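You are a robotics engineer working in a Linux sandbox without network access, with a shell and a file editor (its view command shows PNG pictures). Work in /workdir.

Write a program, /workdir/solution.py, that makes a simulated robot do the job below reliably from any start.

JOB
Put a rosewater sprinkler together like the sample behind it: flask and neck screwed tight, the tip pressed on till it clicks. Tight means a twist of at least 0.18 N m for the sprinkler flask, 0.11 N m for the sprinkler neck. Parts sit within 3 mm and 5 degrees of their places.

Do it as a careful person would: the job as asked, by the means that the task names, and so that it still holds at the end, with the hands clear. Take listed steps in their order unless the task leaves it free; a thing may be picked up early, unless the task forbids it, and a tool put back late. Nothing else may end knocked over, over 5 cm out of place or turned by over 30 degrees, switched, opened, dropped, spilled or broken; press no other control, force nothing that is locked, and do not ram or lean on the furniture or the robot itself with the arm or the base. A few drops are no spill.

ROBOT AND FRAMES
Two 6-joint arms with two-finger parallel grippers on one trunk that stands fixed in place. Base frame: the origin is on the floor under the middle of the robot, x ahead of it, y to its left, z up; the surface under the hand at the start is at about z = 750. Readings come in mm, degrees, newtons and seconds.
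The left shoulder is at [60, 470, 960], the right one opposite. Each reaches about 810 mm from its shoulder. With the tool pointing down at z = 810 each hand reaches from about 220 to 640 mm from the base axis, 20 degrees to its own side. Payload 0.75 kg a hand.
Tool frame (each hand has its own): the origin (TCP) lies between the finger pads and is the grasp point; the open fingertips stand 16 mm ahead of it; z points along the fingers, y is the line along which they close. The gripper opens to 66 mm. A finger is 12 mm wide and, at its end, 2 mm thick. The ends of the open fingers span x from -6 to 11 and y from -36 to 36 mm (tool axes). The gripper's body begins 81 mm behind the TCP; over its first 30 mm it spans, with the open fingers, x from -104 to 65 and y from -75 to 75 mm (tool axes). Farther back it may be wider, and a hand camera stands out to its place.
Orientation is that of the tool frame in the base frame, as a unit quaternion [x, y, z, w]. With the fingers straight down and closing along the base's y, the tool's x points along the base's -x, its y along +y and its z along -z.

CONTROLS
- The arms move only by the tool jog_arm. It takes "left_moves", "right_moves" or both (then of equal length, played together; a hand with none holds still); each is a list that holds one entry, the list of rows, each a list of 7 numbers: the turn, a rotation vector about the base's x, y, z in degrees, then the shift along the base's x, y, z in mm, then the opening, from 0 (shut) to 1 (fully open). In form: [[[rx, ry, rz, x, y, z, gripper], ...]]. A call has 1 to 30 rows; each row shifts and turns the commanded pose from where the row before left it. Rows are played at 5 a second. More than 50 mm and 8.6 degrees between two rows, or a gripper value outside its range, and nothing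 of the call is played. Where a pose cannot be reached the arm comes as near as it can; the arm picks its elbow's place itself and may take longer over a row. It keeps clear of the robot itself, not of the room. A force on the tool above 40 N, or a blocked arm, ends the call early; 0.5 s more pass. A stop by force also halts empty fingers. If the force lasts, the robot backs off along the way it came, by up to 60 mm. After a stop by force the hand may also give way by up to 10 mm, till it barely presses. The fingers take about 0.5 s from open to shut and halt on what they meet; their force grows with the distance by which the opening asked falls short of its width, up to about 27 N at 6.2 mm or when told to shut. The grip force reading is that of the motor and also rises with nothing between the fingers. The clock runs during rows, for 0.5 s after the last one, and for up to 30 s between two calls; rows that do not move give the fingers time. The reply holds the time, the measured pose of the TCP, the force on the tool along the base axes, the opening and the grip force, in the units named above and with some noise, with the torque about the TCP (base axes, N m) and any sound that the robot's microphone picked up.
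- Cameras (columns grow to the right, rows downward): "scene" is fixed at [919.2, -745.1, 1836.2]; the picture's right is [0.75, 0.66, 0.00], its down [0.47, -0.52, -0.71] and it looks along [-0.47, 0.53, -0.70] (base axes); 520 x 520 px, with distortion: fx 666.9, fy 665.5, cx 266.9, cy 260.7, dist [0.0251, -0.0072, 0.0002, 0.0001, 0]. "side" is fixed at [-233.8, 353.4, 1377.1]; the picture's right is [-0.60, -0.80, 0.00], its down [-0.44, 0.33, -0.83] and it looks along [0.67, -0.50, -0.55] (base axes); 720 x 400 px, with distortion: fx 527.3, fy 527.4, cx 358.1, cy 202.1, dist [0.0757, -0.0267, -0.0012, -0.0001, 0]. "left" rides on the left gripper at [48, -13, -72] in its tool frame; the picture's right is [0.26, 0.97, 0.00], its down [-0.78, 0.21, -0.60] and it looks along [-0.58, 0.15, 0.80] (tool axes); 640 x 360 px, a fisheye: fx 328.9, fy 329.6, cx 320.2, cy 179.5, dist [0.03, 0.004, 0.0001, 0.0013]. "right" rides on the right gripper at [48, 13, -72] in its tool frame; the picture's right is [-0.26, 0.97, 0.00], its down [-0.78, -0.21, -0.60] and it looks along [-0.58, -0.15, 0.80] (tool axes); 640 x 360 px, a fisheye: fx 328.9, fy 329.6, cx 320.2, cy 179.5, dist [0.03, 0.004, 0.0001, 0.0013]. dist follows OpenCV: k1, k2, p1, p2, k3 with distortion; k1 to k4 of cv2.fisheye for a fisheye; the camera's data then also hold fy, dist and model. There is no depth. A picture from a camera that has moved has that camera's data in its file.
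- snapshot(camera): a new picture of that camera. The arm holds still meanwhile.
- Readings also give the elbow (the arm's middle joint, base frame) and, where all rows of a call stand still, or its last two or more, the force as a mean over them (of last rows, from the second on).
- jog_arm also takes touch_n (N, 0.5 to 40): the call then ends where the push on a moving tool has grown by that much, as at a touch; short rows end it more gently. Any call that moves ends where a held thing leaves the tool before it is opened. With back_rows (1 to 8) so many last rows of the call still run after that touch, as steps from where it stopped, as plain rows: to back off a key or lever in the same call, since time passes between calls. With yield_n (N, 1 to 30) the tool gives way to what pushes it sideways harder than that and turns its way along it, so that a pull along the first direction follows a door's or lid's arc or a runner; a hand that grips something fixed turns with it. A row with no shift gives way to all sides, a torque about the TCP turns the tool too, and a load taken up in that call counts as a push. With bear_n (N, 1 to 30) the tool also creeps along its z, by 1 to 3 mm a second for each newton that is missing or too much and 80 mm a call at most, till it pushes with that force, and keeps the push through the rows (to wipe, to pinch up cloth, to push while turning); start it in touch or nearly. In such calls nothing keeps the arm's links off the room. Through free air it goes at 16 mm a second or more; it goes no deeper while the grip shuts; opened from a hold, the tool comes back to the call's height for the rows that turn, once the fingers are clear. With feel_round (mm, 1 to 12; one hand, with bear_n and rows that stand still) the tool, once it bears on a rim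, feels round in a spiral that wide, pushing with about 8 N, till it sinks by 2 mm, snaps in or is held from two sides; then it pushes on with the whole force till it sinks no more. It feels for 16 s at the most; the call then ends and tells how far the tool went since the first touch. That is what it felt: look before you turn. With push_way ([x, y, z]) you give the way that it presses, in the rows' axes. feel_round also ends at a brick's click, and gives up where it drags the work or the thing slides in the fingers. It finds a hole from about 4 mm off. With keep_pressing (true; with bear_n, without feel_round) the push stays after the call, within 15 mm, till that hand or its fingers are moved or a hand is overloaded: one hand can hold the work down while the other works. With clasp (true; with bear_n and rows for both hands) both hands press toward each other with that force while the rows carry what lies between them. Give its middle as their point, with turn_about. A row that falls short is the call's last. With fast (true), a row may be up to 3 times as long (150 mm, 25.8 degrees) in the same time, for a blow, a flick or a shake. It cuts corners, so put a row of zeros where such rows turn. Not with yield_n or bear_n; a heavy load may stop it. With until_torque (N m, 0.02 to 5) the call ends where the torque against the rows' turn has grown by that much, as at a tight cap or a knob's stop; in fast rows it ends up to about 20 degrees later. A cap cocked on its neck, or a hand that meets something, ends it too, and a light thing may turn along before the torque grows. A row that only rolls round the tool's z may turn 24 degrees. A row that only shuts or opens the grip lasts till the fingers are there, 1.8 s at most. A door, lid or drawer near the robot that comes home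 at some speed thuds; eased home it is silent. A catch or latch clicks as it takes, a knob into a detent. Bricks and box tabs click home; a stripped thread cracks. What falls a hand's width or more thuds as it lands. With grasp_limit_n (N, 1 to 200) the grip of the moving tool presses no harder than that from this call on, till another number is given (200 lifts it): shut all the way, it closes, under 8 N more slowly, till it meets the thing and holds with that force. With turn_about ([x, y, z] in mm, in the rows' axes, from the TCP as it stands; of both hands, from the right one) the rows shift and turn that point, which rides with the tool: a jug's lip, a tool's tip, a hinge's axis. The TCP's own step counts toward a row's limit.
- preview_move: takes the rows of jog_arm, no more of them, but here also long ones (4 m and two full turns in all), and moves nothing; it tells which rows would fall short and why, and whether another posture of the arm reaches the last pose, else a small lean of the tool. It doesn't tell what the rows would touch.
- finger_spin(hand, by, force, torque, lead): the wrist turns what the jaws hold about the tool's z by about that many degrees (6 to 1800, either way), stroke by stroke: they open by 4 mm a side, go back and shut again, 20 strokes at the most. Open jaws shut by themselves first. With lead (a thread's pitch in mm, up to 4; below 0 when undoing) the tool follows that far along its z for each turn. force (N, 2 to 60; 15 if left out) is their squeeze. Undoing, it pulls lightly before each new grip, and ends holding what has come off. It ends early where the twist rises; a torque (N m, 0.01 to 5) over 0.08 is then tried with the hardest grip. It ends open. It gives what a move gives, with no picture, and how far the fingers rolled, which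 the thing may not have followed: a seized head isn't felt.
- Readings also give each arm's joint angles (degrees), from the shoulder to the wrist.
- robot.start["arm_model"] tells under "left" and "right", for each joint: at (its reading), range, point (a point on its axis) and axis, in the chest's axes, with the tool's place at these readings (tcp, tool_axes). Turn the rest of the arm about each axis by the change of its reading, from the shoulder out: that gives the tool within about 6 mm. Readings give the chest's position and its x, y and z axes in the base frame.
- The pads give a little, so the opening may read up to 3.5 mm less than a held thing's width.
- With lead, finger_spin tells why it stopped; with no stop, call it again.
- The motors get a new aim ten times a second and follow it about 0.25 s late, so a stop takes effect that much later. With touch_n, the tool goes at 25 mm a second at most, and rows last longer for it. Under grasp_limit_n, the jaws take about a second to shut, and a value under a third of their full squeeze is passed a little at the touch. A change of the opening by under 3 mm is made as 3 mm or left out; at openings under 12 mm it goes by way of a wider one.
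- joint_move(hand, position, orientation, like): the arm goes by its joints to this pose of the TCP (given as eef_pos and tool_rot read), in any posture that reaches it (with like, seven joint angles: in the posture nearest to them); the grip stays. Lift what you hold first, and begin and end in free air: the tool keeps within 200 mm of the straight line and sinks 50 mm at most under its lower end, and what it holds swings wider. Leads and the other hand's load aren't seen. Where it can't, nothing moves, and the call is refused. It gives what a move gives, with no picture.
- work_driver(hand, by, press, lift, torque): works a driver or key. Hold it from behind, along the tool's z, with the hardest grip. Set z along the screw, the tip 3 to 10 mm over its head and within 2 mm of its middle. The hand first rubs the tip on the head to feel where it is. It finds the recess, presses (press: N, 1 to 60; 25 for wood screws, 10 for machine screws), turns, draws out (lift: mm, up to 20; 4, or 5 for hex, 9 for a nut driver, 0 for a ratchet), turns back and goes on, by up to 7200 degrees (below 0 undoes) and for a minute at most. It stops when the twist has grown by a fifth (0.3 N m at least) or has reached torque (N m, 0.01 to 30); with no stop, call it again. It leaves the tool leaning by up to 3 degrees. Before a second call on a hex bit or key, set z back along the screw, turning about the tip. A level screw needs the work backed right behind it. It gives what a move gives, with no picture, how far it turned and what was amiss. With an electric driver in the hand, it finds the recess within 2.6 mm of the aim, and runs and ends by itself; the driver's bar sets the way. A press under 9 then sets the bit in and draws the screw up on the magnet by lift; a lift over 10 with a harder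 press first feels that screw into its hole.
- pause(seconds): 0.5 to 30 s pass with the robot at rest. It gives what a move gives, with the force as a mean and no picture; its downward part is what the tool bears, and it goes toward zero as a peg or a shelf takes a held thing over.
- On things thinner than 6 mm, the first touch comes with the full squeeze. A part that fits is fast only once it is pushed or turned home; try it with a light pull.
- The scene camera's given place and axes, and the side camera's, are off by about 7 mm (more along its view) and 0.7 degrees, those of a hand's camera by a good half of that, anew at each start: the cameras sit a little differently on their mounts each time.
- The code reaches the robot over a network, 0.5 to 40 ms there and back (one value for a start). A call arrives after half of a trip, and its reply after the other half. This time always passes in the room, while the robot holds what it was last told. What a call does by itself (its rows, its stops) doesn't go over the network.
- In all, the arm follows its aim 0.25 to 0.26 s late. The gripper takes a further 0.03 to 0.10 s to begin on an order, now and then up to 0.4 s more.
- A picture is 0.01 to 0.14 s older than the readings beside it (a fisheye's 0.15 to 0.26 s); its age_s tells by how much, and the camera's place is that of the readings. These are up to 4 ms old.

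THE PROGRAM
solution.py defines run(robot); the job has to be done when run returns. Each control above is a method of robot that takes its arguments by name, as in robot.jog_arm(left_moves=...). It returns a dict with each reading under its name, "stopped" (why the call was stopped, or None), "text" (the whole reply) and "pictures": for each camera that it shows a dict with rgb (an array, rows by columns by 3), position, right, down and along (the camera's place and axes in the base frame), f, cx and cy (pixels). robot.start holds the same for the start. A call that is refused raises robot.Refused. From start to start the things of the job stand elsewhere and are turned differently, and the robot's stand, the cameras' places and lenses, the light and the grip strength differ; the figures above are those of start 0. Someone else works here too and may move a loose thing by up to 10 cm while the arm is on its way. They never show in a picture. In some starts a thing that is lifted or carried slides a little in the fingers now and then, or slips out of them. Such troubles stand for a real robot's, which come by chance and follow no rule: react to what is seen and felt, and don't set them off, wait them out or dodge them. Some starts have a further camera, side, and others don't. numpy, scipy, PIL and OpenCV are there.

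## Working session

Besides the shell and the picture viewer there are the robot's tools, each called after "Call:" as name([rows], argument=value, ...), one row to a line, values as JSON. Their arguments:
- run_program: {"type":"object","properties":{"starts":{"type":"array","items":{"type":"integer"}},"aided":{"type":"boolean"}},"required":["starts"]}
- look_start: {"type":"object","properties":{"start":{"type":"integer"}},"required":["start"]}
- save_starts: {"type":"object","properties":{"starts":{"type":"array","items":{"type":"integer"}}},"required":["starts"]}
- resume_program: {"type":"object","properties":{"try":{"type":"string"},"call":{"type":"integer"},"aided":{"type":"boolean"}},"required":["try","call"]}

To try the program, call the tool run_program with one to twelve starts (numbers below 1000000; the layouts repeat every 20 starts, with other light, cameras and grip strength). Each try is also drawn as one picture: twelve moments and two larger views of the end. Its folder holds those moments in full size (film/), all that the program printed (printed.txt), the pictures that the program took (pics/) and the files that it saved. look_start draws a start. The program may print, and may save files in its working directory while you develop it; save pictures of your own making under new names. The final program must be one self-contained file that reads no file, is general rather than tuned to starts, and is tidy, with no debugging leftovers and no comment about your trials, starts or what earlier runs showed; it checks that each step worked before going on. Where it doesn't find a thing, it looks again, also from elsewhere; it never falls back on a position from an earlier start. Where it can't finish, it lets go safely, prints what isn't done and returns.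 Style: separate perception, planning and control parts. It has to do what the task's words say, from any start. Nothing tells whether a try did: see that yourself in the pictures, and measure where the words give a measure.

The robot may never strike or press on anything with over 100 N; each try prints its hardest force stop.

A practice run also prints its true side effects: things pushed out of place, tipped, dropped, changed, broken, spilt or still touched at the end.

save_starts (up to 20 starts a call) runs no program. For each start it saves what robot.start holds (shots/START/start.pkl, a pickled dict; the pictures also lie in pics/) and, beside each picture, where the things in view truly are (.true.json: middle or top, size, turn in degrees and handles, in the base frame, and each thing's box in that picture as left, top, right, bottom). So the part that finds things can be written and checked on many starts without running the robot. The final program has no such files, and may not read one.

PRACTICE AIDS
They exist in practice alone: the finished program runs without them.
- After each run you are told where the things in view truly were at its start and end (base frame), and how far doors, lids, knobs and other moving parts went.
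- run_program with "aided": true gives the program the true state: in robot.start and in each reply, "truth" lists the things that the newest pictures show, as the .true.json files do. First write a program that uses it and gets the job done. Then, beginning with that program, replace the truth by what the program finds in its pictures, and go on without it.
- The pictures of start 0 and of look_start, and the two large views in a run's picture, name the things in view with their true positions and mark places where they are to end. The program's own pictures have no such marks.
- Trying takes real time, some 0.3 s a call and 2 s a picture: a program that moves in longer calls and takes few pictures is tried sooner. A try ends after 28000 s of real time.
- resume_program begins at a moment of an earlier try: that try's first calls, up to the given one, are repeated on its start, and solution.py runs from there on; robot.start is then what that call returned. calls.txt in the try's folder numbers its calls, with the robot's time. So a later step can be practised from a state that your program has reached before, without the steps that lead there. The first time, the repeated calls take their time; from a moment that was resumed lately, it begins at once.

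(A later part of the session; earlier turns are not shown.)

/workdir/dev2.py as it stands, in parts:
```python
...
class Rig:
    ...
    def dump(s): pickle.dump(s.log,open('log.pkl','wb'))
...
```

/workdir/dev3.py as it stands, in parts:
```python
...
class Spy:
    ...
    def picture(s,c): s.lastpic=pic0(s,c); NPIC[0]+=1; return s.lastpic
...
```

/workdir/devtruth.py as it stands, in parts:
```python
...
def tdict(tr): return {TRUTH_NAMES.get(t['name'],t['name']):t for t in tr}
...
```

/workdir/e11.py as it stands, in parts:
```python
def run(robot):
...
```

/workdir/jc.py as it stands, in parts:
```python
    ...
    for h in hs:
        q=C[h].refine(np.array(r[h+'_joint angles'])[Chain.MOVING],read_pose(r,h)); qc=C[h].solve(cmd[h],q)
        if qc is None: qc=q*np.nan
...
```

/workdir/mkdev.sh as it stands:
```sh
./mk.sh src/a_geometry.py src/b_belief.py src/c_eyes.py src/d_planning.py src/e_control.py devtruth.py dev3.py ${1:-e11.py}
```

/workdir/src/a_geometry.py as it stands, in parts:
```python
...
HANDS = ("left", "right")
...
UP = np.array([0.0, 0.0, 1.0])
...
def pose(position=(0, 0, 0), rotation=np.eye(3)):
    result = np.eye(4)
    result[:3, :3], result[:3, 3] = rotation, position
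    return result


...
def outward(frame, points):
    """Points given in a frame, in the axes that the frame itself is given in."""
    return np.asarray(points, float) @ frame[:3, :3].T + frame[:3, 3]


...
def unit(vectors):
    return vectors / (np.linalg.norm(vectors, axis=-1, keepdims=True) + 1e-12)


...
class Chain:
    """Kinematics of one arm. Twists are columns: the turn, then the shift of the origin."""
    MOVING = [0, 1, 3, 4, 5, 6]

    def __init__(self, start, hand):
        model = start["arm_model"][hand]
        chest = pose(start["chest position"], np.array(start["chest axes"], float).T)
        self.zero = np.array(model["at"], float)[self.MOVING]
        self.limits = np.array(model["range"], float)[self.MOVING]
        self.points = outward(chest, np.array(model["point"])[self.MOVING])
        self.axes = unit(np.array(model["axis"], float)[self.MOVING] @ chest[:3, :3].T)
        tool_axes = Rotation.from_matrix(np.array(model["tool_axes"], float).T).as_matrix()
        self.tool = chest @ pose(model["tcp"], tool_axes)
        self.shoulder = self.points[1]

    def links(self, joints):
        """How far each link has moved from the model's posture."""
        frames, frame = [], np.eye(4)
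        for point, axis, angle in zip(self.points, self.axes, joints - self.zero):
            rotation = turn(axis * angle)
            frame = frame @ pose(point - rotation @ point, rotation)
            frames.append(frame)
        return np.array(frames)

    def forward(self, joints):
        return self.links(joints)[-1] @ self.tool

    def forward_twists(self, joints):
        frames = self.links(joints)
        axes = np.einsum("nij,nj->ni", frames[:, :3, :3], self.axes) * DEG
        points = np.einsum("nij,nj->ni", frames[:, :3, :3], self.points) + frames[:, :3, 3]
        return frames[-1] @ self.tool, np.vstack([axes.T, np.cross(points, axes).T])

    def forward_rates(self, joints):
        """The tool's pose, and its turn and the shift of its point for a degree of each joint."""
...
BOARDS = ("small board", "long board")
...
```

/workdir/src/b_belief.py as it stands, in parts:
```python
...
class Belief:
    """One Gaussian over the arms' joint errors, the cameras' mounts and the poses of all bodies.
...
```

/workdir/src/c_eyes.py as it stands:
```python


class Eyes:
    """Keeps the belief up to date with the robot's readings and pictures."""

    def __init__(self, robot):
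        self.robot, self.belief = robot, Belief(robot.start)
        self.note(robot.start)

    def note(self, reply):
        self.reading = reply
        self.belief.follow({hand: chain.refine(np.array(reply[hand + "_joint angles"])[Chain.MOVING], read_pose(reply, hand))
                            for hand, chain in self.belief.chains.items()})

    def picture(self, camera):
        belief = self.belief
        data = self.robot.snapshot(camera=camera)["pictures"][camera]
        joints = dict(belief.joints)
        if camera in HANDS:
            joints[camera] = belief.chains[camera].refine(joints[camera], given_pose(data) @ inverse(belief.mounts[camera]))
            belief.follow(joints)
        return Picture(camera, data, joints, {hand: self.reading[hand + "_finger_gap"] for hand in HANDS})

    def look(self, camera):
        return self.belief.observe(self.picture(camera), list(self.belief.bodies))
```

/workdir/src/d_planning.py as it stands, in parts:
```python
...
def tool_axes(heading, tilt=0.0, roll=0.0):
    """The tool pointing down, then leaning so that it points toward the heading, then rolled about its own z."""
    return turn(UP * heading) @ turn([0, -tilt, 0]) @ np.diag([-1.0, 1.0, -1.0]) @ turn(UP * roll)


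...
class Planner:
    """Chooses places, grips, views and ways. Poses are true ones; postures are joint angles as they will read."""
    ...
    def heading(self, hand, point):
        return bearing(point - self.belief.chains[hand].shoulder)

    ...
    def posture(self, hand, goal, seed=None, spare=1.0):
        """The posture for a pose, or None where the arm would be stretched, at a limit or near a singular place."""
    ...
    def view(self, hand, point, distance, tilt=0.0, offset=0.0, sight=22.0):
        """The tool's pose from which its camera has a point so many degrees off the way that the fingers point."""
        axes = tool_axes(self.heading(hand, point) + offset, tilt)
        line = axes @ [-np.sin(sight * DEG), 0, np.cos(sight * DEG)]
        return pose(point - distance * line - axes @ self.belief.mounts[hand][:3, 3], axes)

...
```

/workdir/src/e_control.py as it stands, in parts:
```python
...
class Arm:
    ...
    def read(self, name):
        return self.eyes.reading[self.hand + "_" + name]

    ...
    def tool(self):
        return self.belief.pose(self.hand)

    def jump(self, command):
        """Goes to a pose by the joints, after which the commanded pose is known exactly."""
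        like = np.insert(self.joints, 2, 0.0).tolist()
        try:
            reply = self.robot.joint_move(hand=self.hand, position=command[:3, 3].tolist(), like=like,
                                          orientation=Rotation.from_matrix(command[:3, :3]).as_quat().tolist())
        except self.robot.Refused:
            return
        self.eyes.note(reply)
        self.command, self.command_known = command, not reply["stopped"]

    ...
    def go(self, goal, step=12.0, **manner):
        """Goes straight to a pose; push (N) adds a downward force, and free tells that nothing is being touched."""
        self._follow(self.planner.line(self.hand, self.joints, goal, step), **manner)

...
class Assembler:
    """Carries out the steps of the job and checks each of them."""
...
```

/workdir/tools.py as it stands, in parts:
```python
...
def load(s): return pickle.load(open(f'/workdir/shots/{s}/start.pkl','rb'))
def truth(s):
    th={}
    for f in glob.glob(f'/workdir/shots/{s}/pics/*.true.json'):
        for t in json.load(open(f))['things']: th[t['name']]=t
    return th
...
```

```bash
cd /workdir && export OMP_NUM_THREADS=1 && python - <<'E'
for f in('src/a_geometry.py','src/b_belief.py','src/d_planning.py','devtruth.py'): exec(open(f).read())
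from tools import *
S=load(3); B=Belief(S); P=Planner(B)
for h in HANDS:
    c=B.chains[h]; print(h,c.zero,'\n',c.axes,'\n',c.limits.T,c.shoulder, c.tool[:3,2])
    for off in(0,40,160,-160):
        p=np.array([350,0,850.]); print(off,P.heading(h,p),P.posture(h,pose(p,tool_axes(P.heading(h,p)+off))))
E
cut -c1-190 runs/028_start2/printed.txt | grep -v "^  look" | sed 's/  */ /g' | grep -n "neck\|flask\|TOOK\|foot" | cut -c1-150 | sed -n '1,75p'
```

```text
left [52.53 19.3  69.04  0.   92.69 52.26] 
 [[ 0.    0.   -1.  ]
 [ 0.79  0.61  0.  ]
 [ 0.79  0.61  0.  ]
 [-0.61  0.79 -0.03]
 [ 0.79  0.61  0.  ]
 [ 0.01 -0.01  1.  ]] 
 [[-175. -104.    2. -175. -105. -175.]
 [ 175.   70.  178.  175.  126.  175.]] [ 60.1 470.  959.9] [-0.01  0.01 -1.  ]
0 -58.333361287092515 [58.33 47.23 56.29  0.   76.52 -0.05]
40 -58.333361287092515 [58.32 47.21 56.32  0.03 76.5  39.94]
160 -58.333361287092515 [ 58.33  47.16  56.42   0.02  76.38 159.96]
-160 -58.333361287092515 [  58.34   47.17   56.4    -0.01   76.39 -160.03]
right [31.08  4.55 87.54  0.08 88.84 30.8 ] 
 [[ 0.    0.    1.  ]
 [-0.52  0.86  0.  ]
 [-0.52  0.86  0.  ]
 [ 0.86  0.52 -0.04]
 [-0.52  0.86  0.  ]
 [-0.01 -0.01 -1.  ]] 
 [[-175. -104.    2. -175. -105. -175.]
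 [ 175.   70.  178.  175.  126.  175.]] [  60.1 -470.   959.9] [-0.01 -0.01 -1.  ]
0 58.333361287092515 [58.34 47.22 56.33 -0.01 76.51 -0.04]
40 58.333361287092515 [ 58.34  47.22  56.32  -0.04  76.5  -40.03]
160 58.333361287092515 None
-160 58.333361287092515 None
2: foot #38 rel [336.18 58.45 751.78] tilt 0.7 z 797.4 roll 0.9 lag 0.2 F [7.1, -9.9, -6.3] Tz 0.01 gap 23.1 T y144 t0 z750
3: foot #39 rel [335.97 58.66 751.41] tilt 1.0 z 797.0 roll 0.7 lag 0.2 F [5.2, -9.1, 4.7] Tz -0.07 gap 23.1 T y144 t0 z750
4:foot at [335.33 58.82 750.01] [330.0, 56.0, 783.0]
5:TOOK bead right
15:TOOK flask left
16: flask #110 rel [-0.78 0.5 92.56] tilt 0.7 z 886.1 roll 0.6 lag 0.3 F [-2.8, 5.0, -1.7] Tz -0.02 gap 56.3 T y86 t1 z841
17: flask #113 rel [ 1.43 -2.39 82.15] tilt 0.2 z 875.7 roll 0.6 lag 0.2 F [1.0, -0.8, 0.3] Tz -0.02 gap 56.3 T y87 t1 z831
18: flask #116 rel [ 0.85 -2.69 75.36] tilt 0.5 z 869.0 roll 0.8 lag -0.0 F [1.9, -1.0, 1.2] Tz -0.01 gap 56.3 T y87 t0 z825
19: flask #119 rel [ 0.6 0.32 64. ] tilt 0.3 z 857.6 roll 0.5 lag 0.3 F [0.5, 0.3, 1.4] Tz 0.0 gap 56.3 T y87 t1 z813
20: flask #120 rel [ 0.7 0.54 60.63] tilt 0.2 z 854.2 roll 0.5 lag 0.4 F [-0.5, 0.3, 5.2] Tz -0.01 gap 56.3 T y87 t0 z810
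21: flask #121 rel [ 0.41 0.47 60.53] tilt 0.2 z 854.1 roll 0.6 lag 0.3 F [-3.2, 5.0, 4.9] Tz 0.05 gap 56.3 T y87 t0 z810
22: flask #122 rel [ 0.21 0.78 60.34] tilt 0.2 z 853.9 roll 0.6 lag 0.1 F [1.8, -2.3, 11.1] Tz 0.04 gap 56.3 T y87 t0 z810
23: flask #124 rel [ 0.5 -0.11 59.95] tilt 0.7 z 853.5 roll 0.7 lag 0.1 F [1.8, -2.3, 11.1] Tz 0.04 gap 56.3 T y87 t0 z810
24: flask #128 rel [ 0. 0. 59.9] tilt 0.0 z 853.0 roll -149.4 lag -0.4 F [-1.8, 0.7, 12.5] Tz 0.05 gap 56.3 150.10304352670292 T y-63 t0 z809
25: flask #144 rel [-0.08 0.17 60.2 ] tilt 0.3 z 852.1 roll -149.4 lag -0.3 F [-0.5, 1.1, 12.0] Tz 0.04 gap 56.1 460.72197743146944 T y-14 t0 z808
26: flask #160 rel [-0.12 0.26 59.5 ] tilt 0.4 z 852.1 roll -149.8 lag 0.1 F [3.0, -5.7, 11.5] Tz -0.01 gap 56.8 771.6177478031607 T y35 t0 z807
27: flask #176 rel [-0.14 0.31 58.67] tilt 0.4 z 851.2 roll -118.6 lag -0.0 F [0.3, -0.3, 15.4] Tz 0.02 gap 57.0 1051.6367329751956 T y115 t0 z806
28: flask #177 rel [-0.14 0.31 58.67] tilt 0.4 z 851.1 roll -130.1 lag -0.5 F [0.8, -0.7, 15.3] Tz 0.07 gap 57.0 1063.6367329751956 T y103 t0 z806
29: flask #178 rel [-0.14 0.31 58.67] tilt 0.4 z 851.1 roll -142.2 lag -0.4 F [2.4, -3.1, 17.1] Tz 0.0 gap 57.0 1075.6367329751956 T y91 t0 z806
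30: flask #179 rel [-0.14 0.31 58.67] tilt 0.4 z 851.1 roll -153.9 lag -0.7 F [-0.1, -0.4, 12.5] Tz 0.13 gap 57.0 1087.6367329751956 T y80 t0 z806
31: flask #179 rel [-0.14 0.31 58.67] tilt 0.4 z 851.1 roll -153.9 lag -0.7 F [-0.1, -0.4, 12.5] Tz 0.13 gap 57.0 1087.6367329751956 T y80 t0 z806
32: flask #196 rel [-0.15 0.34 57.51] tilt 0.5 z 851.9 roll 151.3 lag -1.9 F [-1.8, 0.4, 16.2] Tz 0.26 gap 57.0 1099.6367329751956 T y70 t0 z806
33: flask #197 rel [-0.15 0.34 57.51] tilt 0.5 z 851.9 roll 148.1 lag -2.6 F [-1.8, 1.1, 17.8] Tz 0.36 gap 57.0 1103.6367329751956 T y67 t0 z806
34: flask #197 rel [-0.15 0.34 57.51] tilt 0.5 z 851.9 roll 148.1 lag -2.6 F [-1.8, 1.1, 17.8] Tz 0.36 gap 57.0 1103.6367329751956 T y67 t0 z806
35: flask #202 rel [-0.15 0.34 57.24] tilt 0.5 z 923.4 roll 148.1 lag 0.1 F [-0.2, -0.1, -4.5] Tz 0.02 gap 66.0 T y67 t0 z806
36:TOOK collar left
45:TOOK neck right
46: neck #268 rel [ -0.46 0.96 115.53] tilt 0.9 z 965.2 roll -0.7 lag -0.4 F [-4.1, -8.6, -2.8] Tz -0.02 gap 13.9 T y161 t0 z919
47: neck #271 rel [ 0.91 2.04 106.02] tilt 0.3 z 956.0 roll -0.7 lag -0.2 F [10.2, 17.3, 1.6] Tz -0.02 gap 13.9 T y161 t1 z910
48: neck #274 rel [ 0.66 1.06 98.4 ] tilt 0.4 z 948.6 roll -0.7 lag -0.1 F [9.1, 18.1, 0.1] Tz -0.01 gap 13.9 T y161 t1 z903
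49: neck #279 rel [ 1. 0.2 93.05] tilt 0.7 z 943.2 roll -0.7 lag 0.1 F [7.7, 15.2, 2.4] Tz -0.01 gap 13.9 T y161 t1 z898
50: neck #280 rel [ 1.02 0. 93.04] tilt 0.7 z 943.2 roll -0.7 lag 0.1 F [3.1, 6.1, 5.4] Tz 0.03 gap 13.9 T y161 t1 z898
51: neck #281 rel [ 1.02 -0.09 93.13] tilt 0.7 z 943.3 roll -0.7 lag 0.1 F [-1.8, -5.5, 2.9] Tz 0.02 gap 13.9 T y161 t1 z898
52: neck #283 rel [ 0.89 0.58 93.13] tilt 1.3 z 944.0 roll -0.7 lag 0.1 F [-1.8, -5.5, 2.9] Tz 0.02 gap 13.9 T y161 t1 z898
53: neck #286 rel [ -0.28 -0.91 106.2 ] tilt 1.2 z 957.7 roll -0.7 lag -0.1 F [-6.4, -12.0, -4.9] Tz -0.01 gap 13.9 T y161 t1 z911
54: neck #289 rel [ 0.03 -1.92 107.03] tilt 0.6 z 958.8 roll -0.7 lag -0.1 F [-7.3, -14.2, -4.1] Tz 0.01 gap 13.9 T y161 t0 z913
55: neck #292 rel [ 0.91 -0.31 102.66] tilt 0.7 z 954.4 roll -0.5 lag -0.3 F [1.6, 3.8, 2.2] Tz 0.02 gap 13.9 T y161 t0 z908
56: neck #295 rel [ 0.26 0.6 92.65] tilt 0.5 z 944.4 roll -0.5 lag -0.5 F [7.4, 15.3, 2.7] Tz -0.02 gap 13.9 T y161 t0 z899
57: neck #296 rel [-0.27 0.04 89.39] tilt 0.3 z 941.2 roll -0.5 lag -0.5 F [-5.4, -11.0, -3.8] Tz 0.0 gap 13.9 T y161 t0 z895
58: neck #297 rel [-0.09 0.57 87.19] tilt 0.5 z 939.0 roll -0.5 lag -0.5 F [4.4, 8.2, 10.7] Tz -0.01 gap 13.9 T y161 t0 z893
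59: neck #299 rel [-0.16 0.6 87.75] tilt 0.7 z 939.6 roll -0.5 lag -0.5 F [4.4, 8.2, 10.7] Tz -0.01 gap 13.9 T y161 t0 z893
60: neck #305 rel [-0.12 0.13 87.38] tilt 0.6 z 1024.1 roll -0.5 lag -0.3 F [7.9, 15.4, 4.6] Tz -0.02 gap 39.8 T y161 t0 z893
61: neck #325 rel [-0.12 0.21 87.79] tilt 0.5 z 933.8 roll -149.9 lag 0.2 F [-2.9, 3.2, 7.6] Tz 0.05 gap 14.7 310.82747212096126 T y-149 t0 z892
62: neck #341 rel [-0.07 0.17 87.34] tilt 0.5 z 935.8 roll -149.7 lag 0.2 F [0.4, -2.1, 11.7] Tz 0.0 gap 14.1 621.3232676688746 T y-100 t0 z891
63: neck #356 rel [-0.04 0.16 86.21] tilt 0.5 z 932.0 roll -149.4 lag -0.0 F [1.7, -2.7, 10.6] Tz 0.02 gap 14.5 931.608609746323 T y-51 t0 z890
64: neck #372 rel [-0.03 0.15 84.89] tilt 0.5 z 933.3 roll 41.9 lag -0.1 F [2.6, -3.6, 18.1] Tz 0.0 gap 14.3 1051.3747982994562 T y-169 t0 z889
65: neck #373 rel [-0.03 0.15 84.89] tilt 0.5 z 933.2 roll 29.7 lag 0.1 F [3.7, -6.1, 17.4] Tz 0.01 gap 14.3 1063.3747982994562 T y178 t0 z889
66: neck #374 rel [-0.03 0.15 84.89] tilt 0.5 z 933.1 roll 17.8 lag 0.0 F [3.2, -4.4, 17.8] Tz 0.01 gap 14.3 1075.3747982994562 T y166 t0 z889
67: neck #375 rel [-0.03 0.15 84.89] tilt 0.5 z 933.0 roll 6.2 lag -0.4 F [3.2, -3.6, 16.2] Tz 0.09 gap 14.3 1087.3747982994562 T y156 t0 z889
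68: neck #376 rel [-0.03 0.15 84.89] tilt 0.5 z 932.7 roll 2.4 lag -0.6 F [-1.8, 2.1, 14.0] Tz 0.11 gap 14.5 1091.3747982994562 T y156 t0 z889
69: neck #377 rel [-0.03 0.15 84.89] tilt 0.5 z 932.4 roll -1.4 lag -0.8 F [2.0, -4.0, 16.9] Tz 0.11 gap 14.5 1095.3747982994562 T y154 t0 z889
70: neck #378 rel [-0.03 0.15 84.89] tilt 0.5 z 931.8 roll -5.4 lag -0.8 F [2.8, -4.8, 18.1] Tz 0.11 gap 14.5 1099.3747982994562 T y153 t0 z889
71: neck #379 rel [-0.03 0.15 84.89] tilt 0.5 z 931.5 roll -9.4 lag -0.8 F [-0.8, 0.6, 13.2] Tz 0.11 gap 14.5 1103.3747982994562 T y152 t0 z889
72: neck #380 rel [-0.03 0.15 84.89] tilt 0.5 z 931.2 roll -13.6 lag -0.6 F [2.0, -3.8, 17.9] Tz 0.13 gap 14.5 1107.3747982994562 T y152 t0 z889
73: neck #381 rel [-0.03 0.15 84.89] tilt 0.5 z 930.9 roll -17.8 lag -0.4 F [-1.4, 1.0, 11.6] Tz 0.09 gap 14.5 1111.3747982994562 T y152 t0 z889
74: neck #382 rel [-0.03 0.15 84.89] tilt 0.5 z 930.4 roll -21.4 lag -0.8 F [-1.8, 1.1, 11.8] Tz 0.1 gap 14.5 1115.3747982994562 T y151 t0 z889
75: neck #383 rel [-0.03 0.15 84.89] tilt 0.5 z 930.1 roll -25.9 lag -0.3 F [-0.7, 2.4, 11.9] Tz 0.12 gap 14.7 1119.3747982994562 T y151 t0 z889
76: neck #384 rel [-0.03 0.15 84.89] tilt 0.5 z 930.0 roll -29.4 lag -0.8 F [1.5, -3.7, 13.8] Tz 0.16 gap 14.7 1123.3747982994562 T y151 t0 z889
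77: neck #385 rel [-0.03 0.15 84.89] tilt 0.5 z 929.9 roll -33.4 lag -0.8 F [2.1, -1.9, 12.8] Tz 0.15 gap 14.7 1127.3747982994562 T y149 t0 z889
78: neck #386 rel [-0.03 0.15 84.89] tilt 0.5 z 929.9 roll -37.3 lag -0.9 F [2.7, -4.7, 14.5] Tz 0.13 gap 14.7 1131.3747982994562 T y148 t0 z889
79: neck #387 rel [-0.03 0.15 84.89] tilt 0.5 z 929.7 roll -41.3 lag -0.9 F [3.2, -4.0, 13.9] Tz 0.12 gap 14.7 1135.3747982994562 T y148 t0 z889
80: neck #388 rel [-0.03 0.15 84.89] tilt 0.5 z 929.5 roll -45.6 lag -0.6 F [1.9, -1.5, 13.5] Tz 0.09 gap 14.7 1139.3747982994562 T y148 t0 z889
81: neck #389 rel [-0.03 0.15 84.89] tilt 0.5 z 929.4 roll -49.6 lag -0.5 F [-1.4, 0.9, 11.9] Tz 0.11 gap 14.7 1143.3747982994562 T y148 t0 z889
82: neck #390 rel [-0.03 0.15 84.89] tilt 0.5 z 929.2 roll -53.3 lag -0.9 F [-1.6, 2.9, 9.8] Tz 0.17 gap 14.7 1147.3747982994562 T y148 t0 z889
83: neck #391 rel [-0.03 0.15 84.89] tilt 0.5 z 929.0 roll -57.2 lag -1.0 F [-1.9, 2.1, 10.4] Tz 0.18 gap 14.7 1151.3747982994562 T y148 t0 z889
84: neck #392 rel [-0.03 0.15 84.89] tilt 0.5 z 928.9 roll -61.2 lag -1.0 F [-1.0, 2.0, 10.6] Tz 0.18 gap 14.7 1155.3747982994562 T y147 t0 z889
85: neck #393 rel [-0.03 0.15 84.89] tilt 0.5 z 928.8 roll -65.3 lag -0.9 F [-1.2, 1.9, 10.8] Tz 0.16 gap 15.0 1159.3747982994562 T y147 t0 z889
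86: neck #394 rel [-0.03 0.15 84.89] tilt 0.5 z 928.5 roll -69.3 lag -0.9 F [-2.1, 3.3, 10.5] Tz 0.1 gap 15.0 1163.3747982994562 T y147 t0 z889
87: neck #395 rel [-0.03 0.15 84.89] tilt 0.5 z 928.1 roll -73.4 lag -0.8 F [5.1, -3.8, 12.9] Tz 0.11 gap 15.0 1167.3747982994562 T y147 t0 z889
88: neck #396 rel [-0.03 0.15 84.89] tilt 0.5 z 928.0 roll -77.1 lag -1.1 F [0.9, -1.7, 11.9] Tz 0.12 gap 15.0 1171.3747982994562 T y147 t0 z889
89: neck #397 rel [-0.03 0.15 84.89] tilt 0.5 z 927.8 roll -81.3 lag -0.9 F [1.4, -1.6, 10.4] Tz 0.12 gap 15.0 1175.3747982994562 T y145 t0 z889
90: neck #398 rel [-0.03 0.15 84.89] tilt 0.5 z 927.6 roll -85.3 lag -0.9 F [5.2, -6.4, 13.8] Tz 0.08 gap 15.0 1179.3747982994562 T y144 t0 z889
91: neck #399 rel [-0.03 0.15 84.89] tilt 0.5 z 927.7 roll -89.5 lag -0.7 F [2.6, -2.1, 10.9] Tz 0.06 gap 15.0 1183.3747982994562 T y144 t0 z889
92: neck #400 rel [-0.03 0.15 84.89] tilt 0.5 z 927.6 roll -101.4 lag -0.8 F [2.3, -1.2, 10.7] Tz 0.13 gap 14.5 1195.3747982994562 T y141 t0 z889
93: neck #401 rel [-0.03 0.15 84.89] tilt 0.5 z 927.5 roll -106.0 lag -0.2 F [3.7, -2.8, 9.5] Tz 0.0 gap 13.0 1199.3747982994562 T y141 t0 z889
```

```bash
cd /workdir && python - <<'E'
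import pickle,numpy as np,glob
for run in('028_start4','026_start4','027_start4','023_start4'):
    try: L=pickle.load(open(f'runs/{run}/log.pkl','rb'))
    except Exception as e: print(run,e); continue
    print(run); prev=None
    for i,(n,k,r) in enumerate(L[:32]):
        f=[t['centre'] for t in r.get('truth',[]) if t['name']=='sprinkler foot']
        if 'left_eef_pos' in r and (run.startswith('028') or f!=prev): print(i,n,r['clock'],r['left_eef_pos'],r['right_eef_pos'],f)
        elif f!=prev: print(i,n,f)
        prev=f
E
cat runs/028_start4/calls.txt | head -40 | cut -c1-150
```

```text
028_start4
0 start 0.0 [345.0, 69.9, 965.0] [366.9, -199.1, 1043.0] [[462.0, -33.0, 783.0]]
1 joint_move 1.7 [251.1, 297.8, 1075.9] [367.0, -199.0, 1043.1] [[462.0, -33.0, 783.0]]
2 joint_move 3.0 [250.9, 298.1, 1075.5] [252.2, -298.7, 1076.5] [[462.0, -33.0, 783.0]]
3 jog_arm 7.8 [379.1, 174.4, 980.8] [251.0, -299.3, 1075.2] [[462.0, -33.0, 783.0]]
5 jog_arm 14.3 [312.0, 132.4, 936.9] [250.7, -299.7, 1075.0] [[462.0, -33.0, 783.0]]
7 jog_arm 21.2 [417.9, 156.3, 933.0] [250.6, -299.9, 1075.3] [[462.0, -33.0, 783.0]]
8 jog_arm 22.5 [425.4, 160.0, 932.6] [250.5, -299.9, 1075.4] [[462.0, -33.0, 783.0]]
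10 jog_arm 29.4 [364.9, 181.9, 887.3] [250.3, -300.1, 1075.5] [[462.0, -33.0, 783.0]]
11 jog_arm 30.7 [359.1, 184.6, 885.0] [250.3, -300.2, 1075.5] [[462.0, -33.0, 783.0]]
13 jog_arm 36.9 [252.8, 296.0, 1080.9] [250.3, -300.2, 1075.7] [[462.0, -33.0, 783.0]]
14 jog_arm 40.5 [252.8, 295.9, 1081.6] [340.9, -216.2, 980.6] [[462.0, -33.0, 783.0]]
16 jog_arm 46.1 [252.9, 296.3, 1082.6] [380.3, -268.8, 938.2] [[462.0, -33.0, 783.0]]
18 jog_arm 52.9 [253.1, 296.1, 1083.4] [331.0, -174.5, 931.1] [[462.0, -33.0, 783.0]]
20 jog_arm 59.7 [253.0, 296.2, 1083.8] [319.6, -234.7, 882.0] [[462.0, -33.0, 783.0]]
21 jog_arm 60.4 [253.0, 296.2, 1083.9] [319.5, -234.8, 882.0] [[462.0, -33.0, 783.0]]
23 jog_arm 63.7 [252.7, 296.2, 1083.8] [319.2, -235.0, 882.0] [[462.0, -33.0, 783.0]]
24 jog_arm 70.3 [252.7, 296.3, 1084.1] [431.1, -89.4, 873.4] [[416.0, -10.0, 783.0]]
25 jog_arm 74.3 [252.6, 296.4, 1084.2] [457.0, -33.8, 847.9] [[416.0, -10.0, 783.0]]
27 jog_arm 76.0 [252.6, 296.4, 1084.3] [460.5, -30.8, 819.6] [[416.0, -10.0, 783.0]]
29 jog_arm 77.6 [252.6, 296.4, 1084.3] [457.0, -28.4, 806.8] [[416.0, -10.0, 783.0]]
31 jog_arm 79.4 [252.6, 296.7, 1084.5] [457.3, -29.6, 799.6] [[416.0, -10.0, 783.0]]
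026_start4
0 start 0.0 [345.0, 69.9, 965.0] [366.9, -199.1, 1043.0] [[462.0, -33.0, 783.0]]
027_start4
0 start 0.0 [345.0, 69.9, 965.0] [366.9, -199.1, 1043.0] [[462.0, -33.0, 783.0]]
023_start4
0 start 0.0 [345.0, 69.9, 965.0] [366.9, -199.1, 1043.0] [[462.0, -33.0, 783.0]]
1 1.7 s joint_move
2 3.0 s joint_move
3 7.8 s jog_arm
4 7.8 s snapshot
5 14.3 s jog_arm
6 14.3 s snapshot
7 21.2 s jog_arm
8 22.5 s jog_arm
9 22.5 s snapshot
10 29.4 s jog_arm
11 30.7 s jog_arm
12 30.7 s snapshot
13 36.9 s jog_arm
14 40.5 s jog_arm
15 40.5 s snapshot
16 46.1 s jog_arm
17 46.1 s snapshot
18 52.9 s jog_arm
19 52.9 s snapshot
20 59.7 s jog_arm
21 60.4 s jog_arm
22 60.5 s snapshot
23 63.7 s jog_arm
24 70.3 s jog_arm
25 74.3 s jog_arm
26 74.3 s snapshot
27 76.0 s jog_arm
28 76.0 s snapshot
29 77.6 s jog_arm
30 77.6 s snapshot
31 79.4 s jog_arm
32 80.2 s jog_arm
33 81.4 s jog_arm
34 82.1 s jog_arm
35 83.8 s jog_arm
36 83.8 s snapshot
37 83.9 s snapshot
38 83.9 s snapshot
```

```bash
cd /workdir && export OMP_NUM_THREADS=1 && python - <<'E'
p='src/a_geometry.py'; s=open(p).read()
def rep(a,b):
    global s
    assert s.count(a)>=1,a
    s=s.replace(a,b)
def between(a,b,new):
    global s
    i=s.index(a); j=s.index(b,i); s=s[:i]+new+s[j:]
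between('    """Kinematics of one arm.','    def links(','''    """Kinematics of one arm. Twists are columns: the turn, then the shift of the origin.

    Joint angles are counted alike for both arms: the first about the vertical, the last against the tool's z.
    """
    MOVING = [0, 1, 3, 4, 5, 6]

    def __init__(self, start, hand):
        model = start["arm_model"][hand]
        chest = pose(start["chest position"], np.array(start["chest axes"], float).T)
        tool_axes = Rotation.from_matrix(np.array(model["tool_axes"], float).T).as_matrix()
        self.tool = chest @ pose(model["tcp"], tool_axes)
        axes = unit(np.array(model["axis"], float)[self.MOVING] @ chest[:3, :3].T)
        self.signs = np.sign([axes[0] @ UP, 1, 1, 1, 1, -axes[5] @ self.tool[:3, 2]])
        self.axes = axes * self.signs[:, None]
        self.points = outward(chest, np.array(model["point"])[self.MOVING])
        self.limits = np.sort(np.array(model["range"], float)[self.MOVING] * self.signs[:, None])
        self.zero = self.from_reading(model["at"])
        self.shoulder = self.points[1]

    def from_reading(self, angles):
        return np.array(angles, float)[self.MOVING] * self.signs

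    def to_reading(self, joints):
        return np.insert(joints * self.signs, 2, 0.0).tolist()

''')
open(p,'w').write(s)
p='src/c_eyes.py'; s=open(p).read()
rep('np.array(reply[hand + "_joint angles"])[Chain.MOVING]','chain.from_reading(reply[hand + "_joint angles"])')
open(p,'w').write(s)
p='src/e_control.py'; s=open(p).read()
rep("        like = np.insert(self.joints, 2, 0.0).tolist()\n","        like = self.chain.to_reading(self.joints)\n")
open(p,'w').write(s)
p='jc.py'; s=open(p).read()
rep("np.array(r[h+'_joint angles'])[Chain.MOVING]","C[h].from_reading(r[h+'_joint angles'])")
open(p,'w').write(s)
E
python - <<'E'
for f in('src/a_geometry.py','src/b_belief.py','src/d_planning.py','devtruth.py'): exec(open(f).read())
from tools import *
S=load(3); B=Belief(S); P=Planner(B)
for h in HANDS:
    for off in(0,40,160,-160):
        p=np.array([350,0,850.]); print(h,off,P.heading(h,p),P.posture(h,pose(p,tool_axes(P.heading(h,p)+off))))
for h,sg in(('left',1),('right',-1)):
  for x,y,t,o in((400,150,0,30),(420,0,10,30),(380,290,0,15),(540,120,20,20)):
    T=P.view(h,np.array([x,y*sg,750.]),400,t,o*sg); print(h,T[:3,3],P.posture(h,T))
for s in range(20):
    S=load(s); T=tdict(list(truth(s).values())); print(s,S['left_eef_pos'],S['right_eef_pos'],'jug',T['jug']['centre'][:2],'sample',T['sample']['centre'][:2],'sign',T['sign']['centre'][:2],'foot',T['foot']['centre'][:2],T['small board']['centre'][:2],T['long board']['centre'][:2])
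E
python t8.py 3 4 8 17
```

```text
left 0 -58.333361287092515 [-58.33  47.23  56.29   0.    76.52  -0.05]
left 40 -58.333361287092515 [-58.32  47.21  56.32   0.03  76.5   39.94]
left 160 -58.333361287092515 [-58.33  47.16  56.42   0.02  76.38 159.96]
left -160 -58.333361287092515 [ -58.34   47.17   56.4    -0.01   76.39 -160.03]
right 0 58.333361287092515 [58.34 47.22 56.33 -0.01 76.51  0.04]
right 40 58.333361287092515 [58.34 47.22 56.32 -0.04 76.5  40.03]
right 160 58.333361287092515 [ 58.35  47.19  56.39  -0.02  76.38 160.03]
right -160 58.333361287092515 [  58.34   47.18   56.41    0.02   76.38 -159.96]
left [ 304.17  184.8  1048.18] [-49.43   3.08  88.51   0.03  88.45  36.11]
left [ 284.64   69.08 1026.07] [-63.57  14.57  77.8   -6.61  80.14  41.68]
left [ 284.85  326.63 1048.18] [-32.52 -17.39 110.45   0.02  86.98  18.11]
left [353.89 186.09 995.57] [-49.25   0.03 104.76 -12.58  58.93  38.08]
right [ 304.55 -185.57 1047.75] [ 49.32   3.    88.7    0.02  88.34 -36.  ]
right [ 285.21  -69.75 1025.67] [ 63.48  14.5   78.01  -6.61  80.02 -41.59]
right [ 285.25 -327.38 1047.75] [ 32.35 -17.42 110.57   0.01  86.9  -17.94]
right [ 354.44 -186.8   995.22] [ 49.12  -0.   104.87 -12.56  58.82 -37.94]
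0 [264.0, 117.1, 1080.3] [340.4, -92.9, 1037.3] jug [400.0, -400.0] sample [674.0, 107.0] sign [511.0, 54.0] foot [413.0, 57.0] [382.0, 226.0] [344.0, -173.0]
1 [329.4, 126.2, 1043.5] [326.7, -132.4, 1041.1] jug [400.0, -400.0] sample [629.0, 205.0] sign [582.0, 54.0] foot [459.0, 1.0] [404.0, 227.0] [362.0, -175.0]
2 [356.5, 218.5, 1071.0] [327.6, -131.1, 1022.5] jug [400.0, -350.0] sample [592.0, 290.0] sign [534.0, 130.0] foot [459.0, 79.0] [417.0, 244.0] [368.0, -118.0]
3 [334.9, 111.4, 1032.4] [385.1, -273.6, 1043.5] jug [400.0, -450.0] sample [654.0, 84.0] sign [556.0, 58.0] foot [429.0, -29.0] [338.0, 126.0] [374.0, -192.0]
4 [345.0, 69.9, 965.0] [366.9, -199.1, 1043.0] jug [400.0, -450.0] sample [670.0, 55.0] sign [527.0, 163.0] foot [462.0, -33.0] [407.0, 183.0] [350.0, -215.0]
5 [278.0, 76.7, 1067.1] [369.9, -191.6, 1003.6] jug [400.0, -450.0] sample [652.0, 87.0] sign [548.0, 106.0] foot [413.0, -7.0] [456.0, 158.0] [452.0, -173.0]
6 [294.3, 196.8, 1096.0] [348.2, -52.4, 964.5] jug [400.0, -300.0] sample [683.0, 199.0] sign [551.0, 272.0] foot [417.0, 101.0] [358.0, 273.0] [433.0, -69.0]
7 [318.5, 153.1, 1055.1] [335.7, -106.6, 1004.8] jug [350.0, -400.0] sample [518.0, 255.0] sign [547.0, 79.0] foot [410.0, 49.0] [318.0, 237.0] [347.0, -108.0]
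8 [330.0, 124.7, 999.2] [321.3, -146.9, 1061.3] jug [500.0, -450.0] sample [736.0, 165.0] sign [676.0, 41.0] foot [569.0, 9.0] [443.0, 147.0] [518.0, -178.0]
9 [392.8, 333.9, 1053.4] [348.7, -50.4, 993.2] jug [350.0, -300.0] sample [573.0, 327.0] sign [526.0, 193.0] foot [402.0, 141.0] [390.0, 315.0] [401.0, -61.0]
10 [336.3, 106.8, 1033.0] [321.6, -144.6, 1047.8] jug [400.0, -450.0] sample [539.0, 208.0] sign [608.0, -13.0] foot [452.0, 0.0] [375.0, 166.0] [398.0, -214.0]
11 [425.7, 289.6, 998.5] [334.9, -110.7, 1020.9] jug [450.0, -300.0] sample [735.0, 232.0] sign [526.0, 301.0] foot [465.0, 100.0] [404.0, 276.0] [422.0, -73.0]
12 [353.7, 222.6, 1051.7] [344.5, -69.5, 964.6] jug [400.0, -300.0] sample [636.0, 330.0] sign [472.0, 297.0] foot [447.0, 109.0] [328.0, 177.0] [399.0, -76.0]
13 [366.3, 313.4, 1048.1] [351.6, -24.3, 963.9] jug [350.0, -300.0] sample [592.0, 309.0] sign [487.0, 206.0] foot [365.0, 139.0] [355.0, 319.0] [398.0, -83.0]
14 [342.0, 85.1, 1038.9] [348.9, -230.4, 1083.5] jug [450.0, -500.0] sample [680.0, 20.0] sign [599.0, 83.0] foot [513.0, -65.0] [444.0, 99.0] [427.0, -237.0]
15 [329.3, 257.7, 1078.9] [346.5, -58.7, 964.4] jug [400.0, -300.0] sample [630.0, 226.0] sign [533.0, 271.0] foot [445.0, 125.0] [363.0, 286.0] [400.0, -35.0]
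16 [353.5, 222.1, 1070.2] [275.2, -87.1, 1071.0] jug [400.0, -350.0] sample [619.0, 196.0] sign [549.0, 85.0] foot [458.0, 61.0] [439.0, 246.0] [395.0, -84.0]
17 [369.9, 192.9, 1029.9] [321.0, -146.3, 1032.9] jug [450.0, -400.0] sample [591.0, 266.0] sign [691.0, 58.0] foot [497.0, 49.0] [367.0, 185.0] [458.0, -159.0]
18 [349.3, 42.5, 988.6] [299.2, -187.0, 1091.8] jug [400.0, -450.0] sample [651.0, 107.0] sign [550.0, 56.0] foot [428.0, -50.0] [418.0, 116.0] [381.0, -225.0]
19 [321.5, 146.4, 1033.9] [266.1, -111.4, 1071.9] jug [400.0, -350.0] sample [604.0, 304.0] sign [549.0, 170.0] foot [457.0, 54.0] [433.0, 217.0] [347.0, -123.0]
 3 move 110 site 319,-40 L572 R501 | foot r20/   0 1.0 | bead r12/-100 1.8 | flas l 0/   0 1.1 | coll l12/  20 1.0 | neck r 0/  40 0.3 | tip r20/  60 2.2 2.9s
 4 move 132 site 329,-33 L570 R512 | foot r12/  20 0.9 | bead r12/ -80 1.7 | flas l 0/ -20 1.2 | coll l12/   0 0.7 | neck r 0/  20 0.4 | tip r 0/ -40 1.0 1.1s
 8 move 162 site 421,-60 L641 R546 | foot l36/   0 2.1 | bead r12/ -60 1.4 | flas l20/  20 3.3 | coll l28/  20 2.3 | neck r 0/  80 1.5 | tip r28/  80 2.8 4.6s
17 move 173 site 354,-49 L597 R513 | foot l20/   0 1.0 | bead r12/-140 1.9 | flas l12/  20 2.1 | coll l20/   0 1.0 | neck r 0/  20 0.2 | tip r12/   0 0.6 1.5s
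```

```bash
cd /workdir && cat > e14.py <<'E'
def run(robot):
    log=[]
    class Rec:
        start=robot.start; Refused=robot.Refused
        def __getattr__(s,name):
            def f(**k):
                r=getattr(robot,name)(**k); log.append((name,k,r)); return r
            return f
    A=Assembler(Rec()); B=A.belief; P=A.planner; T=tdict(robot.start['truth'])
    for arm in A.arms.values(): arm.jump(arm.home)
    for (h,sg),b in zip((('left',1),('right',-1)),BOARDS):
        arm=A.arms[h]
        for x,y,t,o in((400,150,0,30),(420,0,10,30)):
            arm.go(P.view(h,np.array([x,y*sg,750.]),400,t,o*sg),step=30,rest=2); A.eyes.picture(h); T.update(tdict(log[-1][2]['truth']))
        p=np.array([*(2*np.array(T[b]['centre'][:2])+T['foot']['centre'][:2])/3,750])
        for dist,dy,tl in[(330,35,15),(340,-35,0)]:
            v=P.view(h,p,dist,tl,dy)
            if P.posture(h,v) is not None: arm.go(v,step=30,rest=2); A.eyes.picture(h)
        arm.go(arm.home,step=40)
    A.eyes.picture('scene')
    pickle.dump((robot.start,log),open('log.pkl','wb'))
E
./mkdev.sh e14.py
```

```text
(no output)
```

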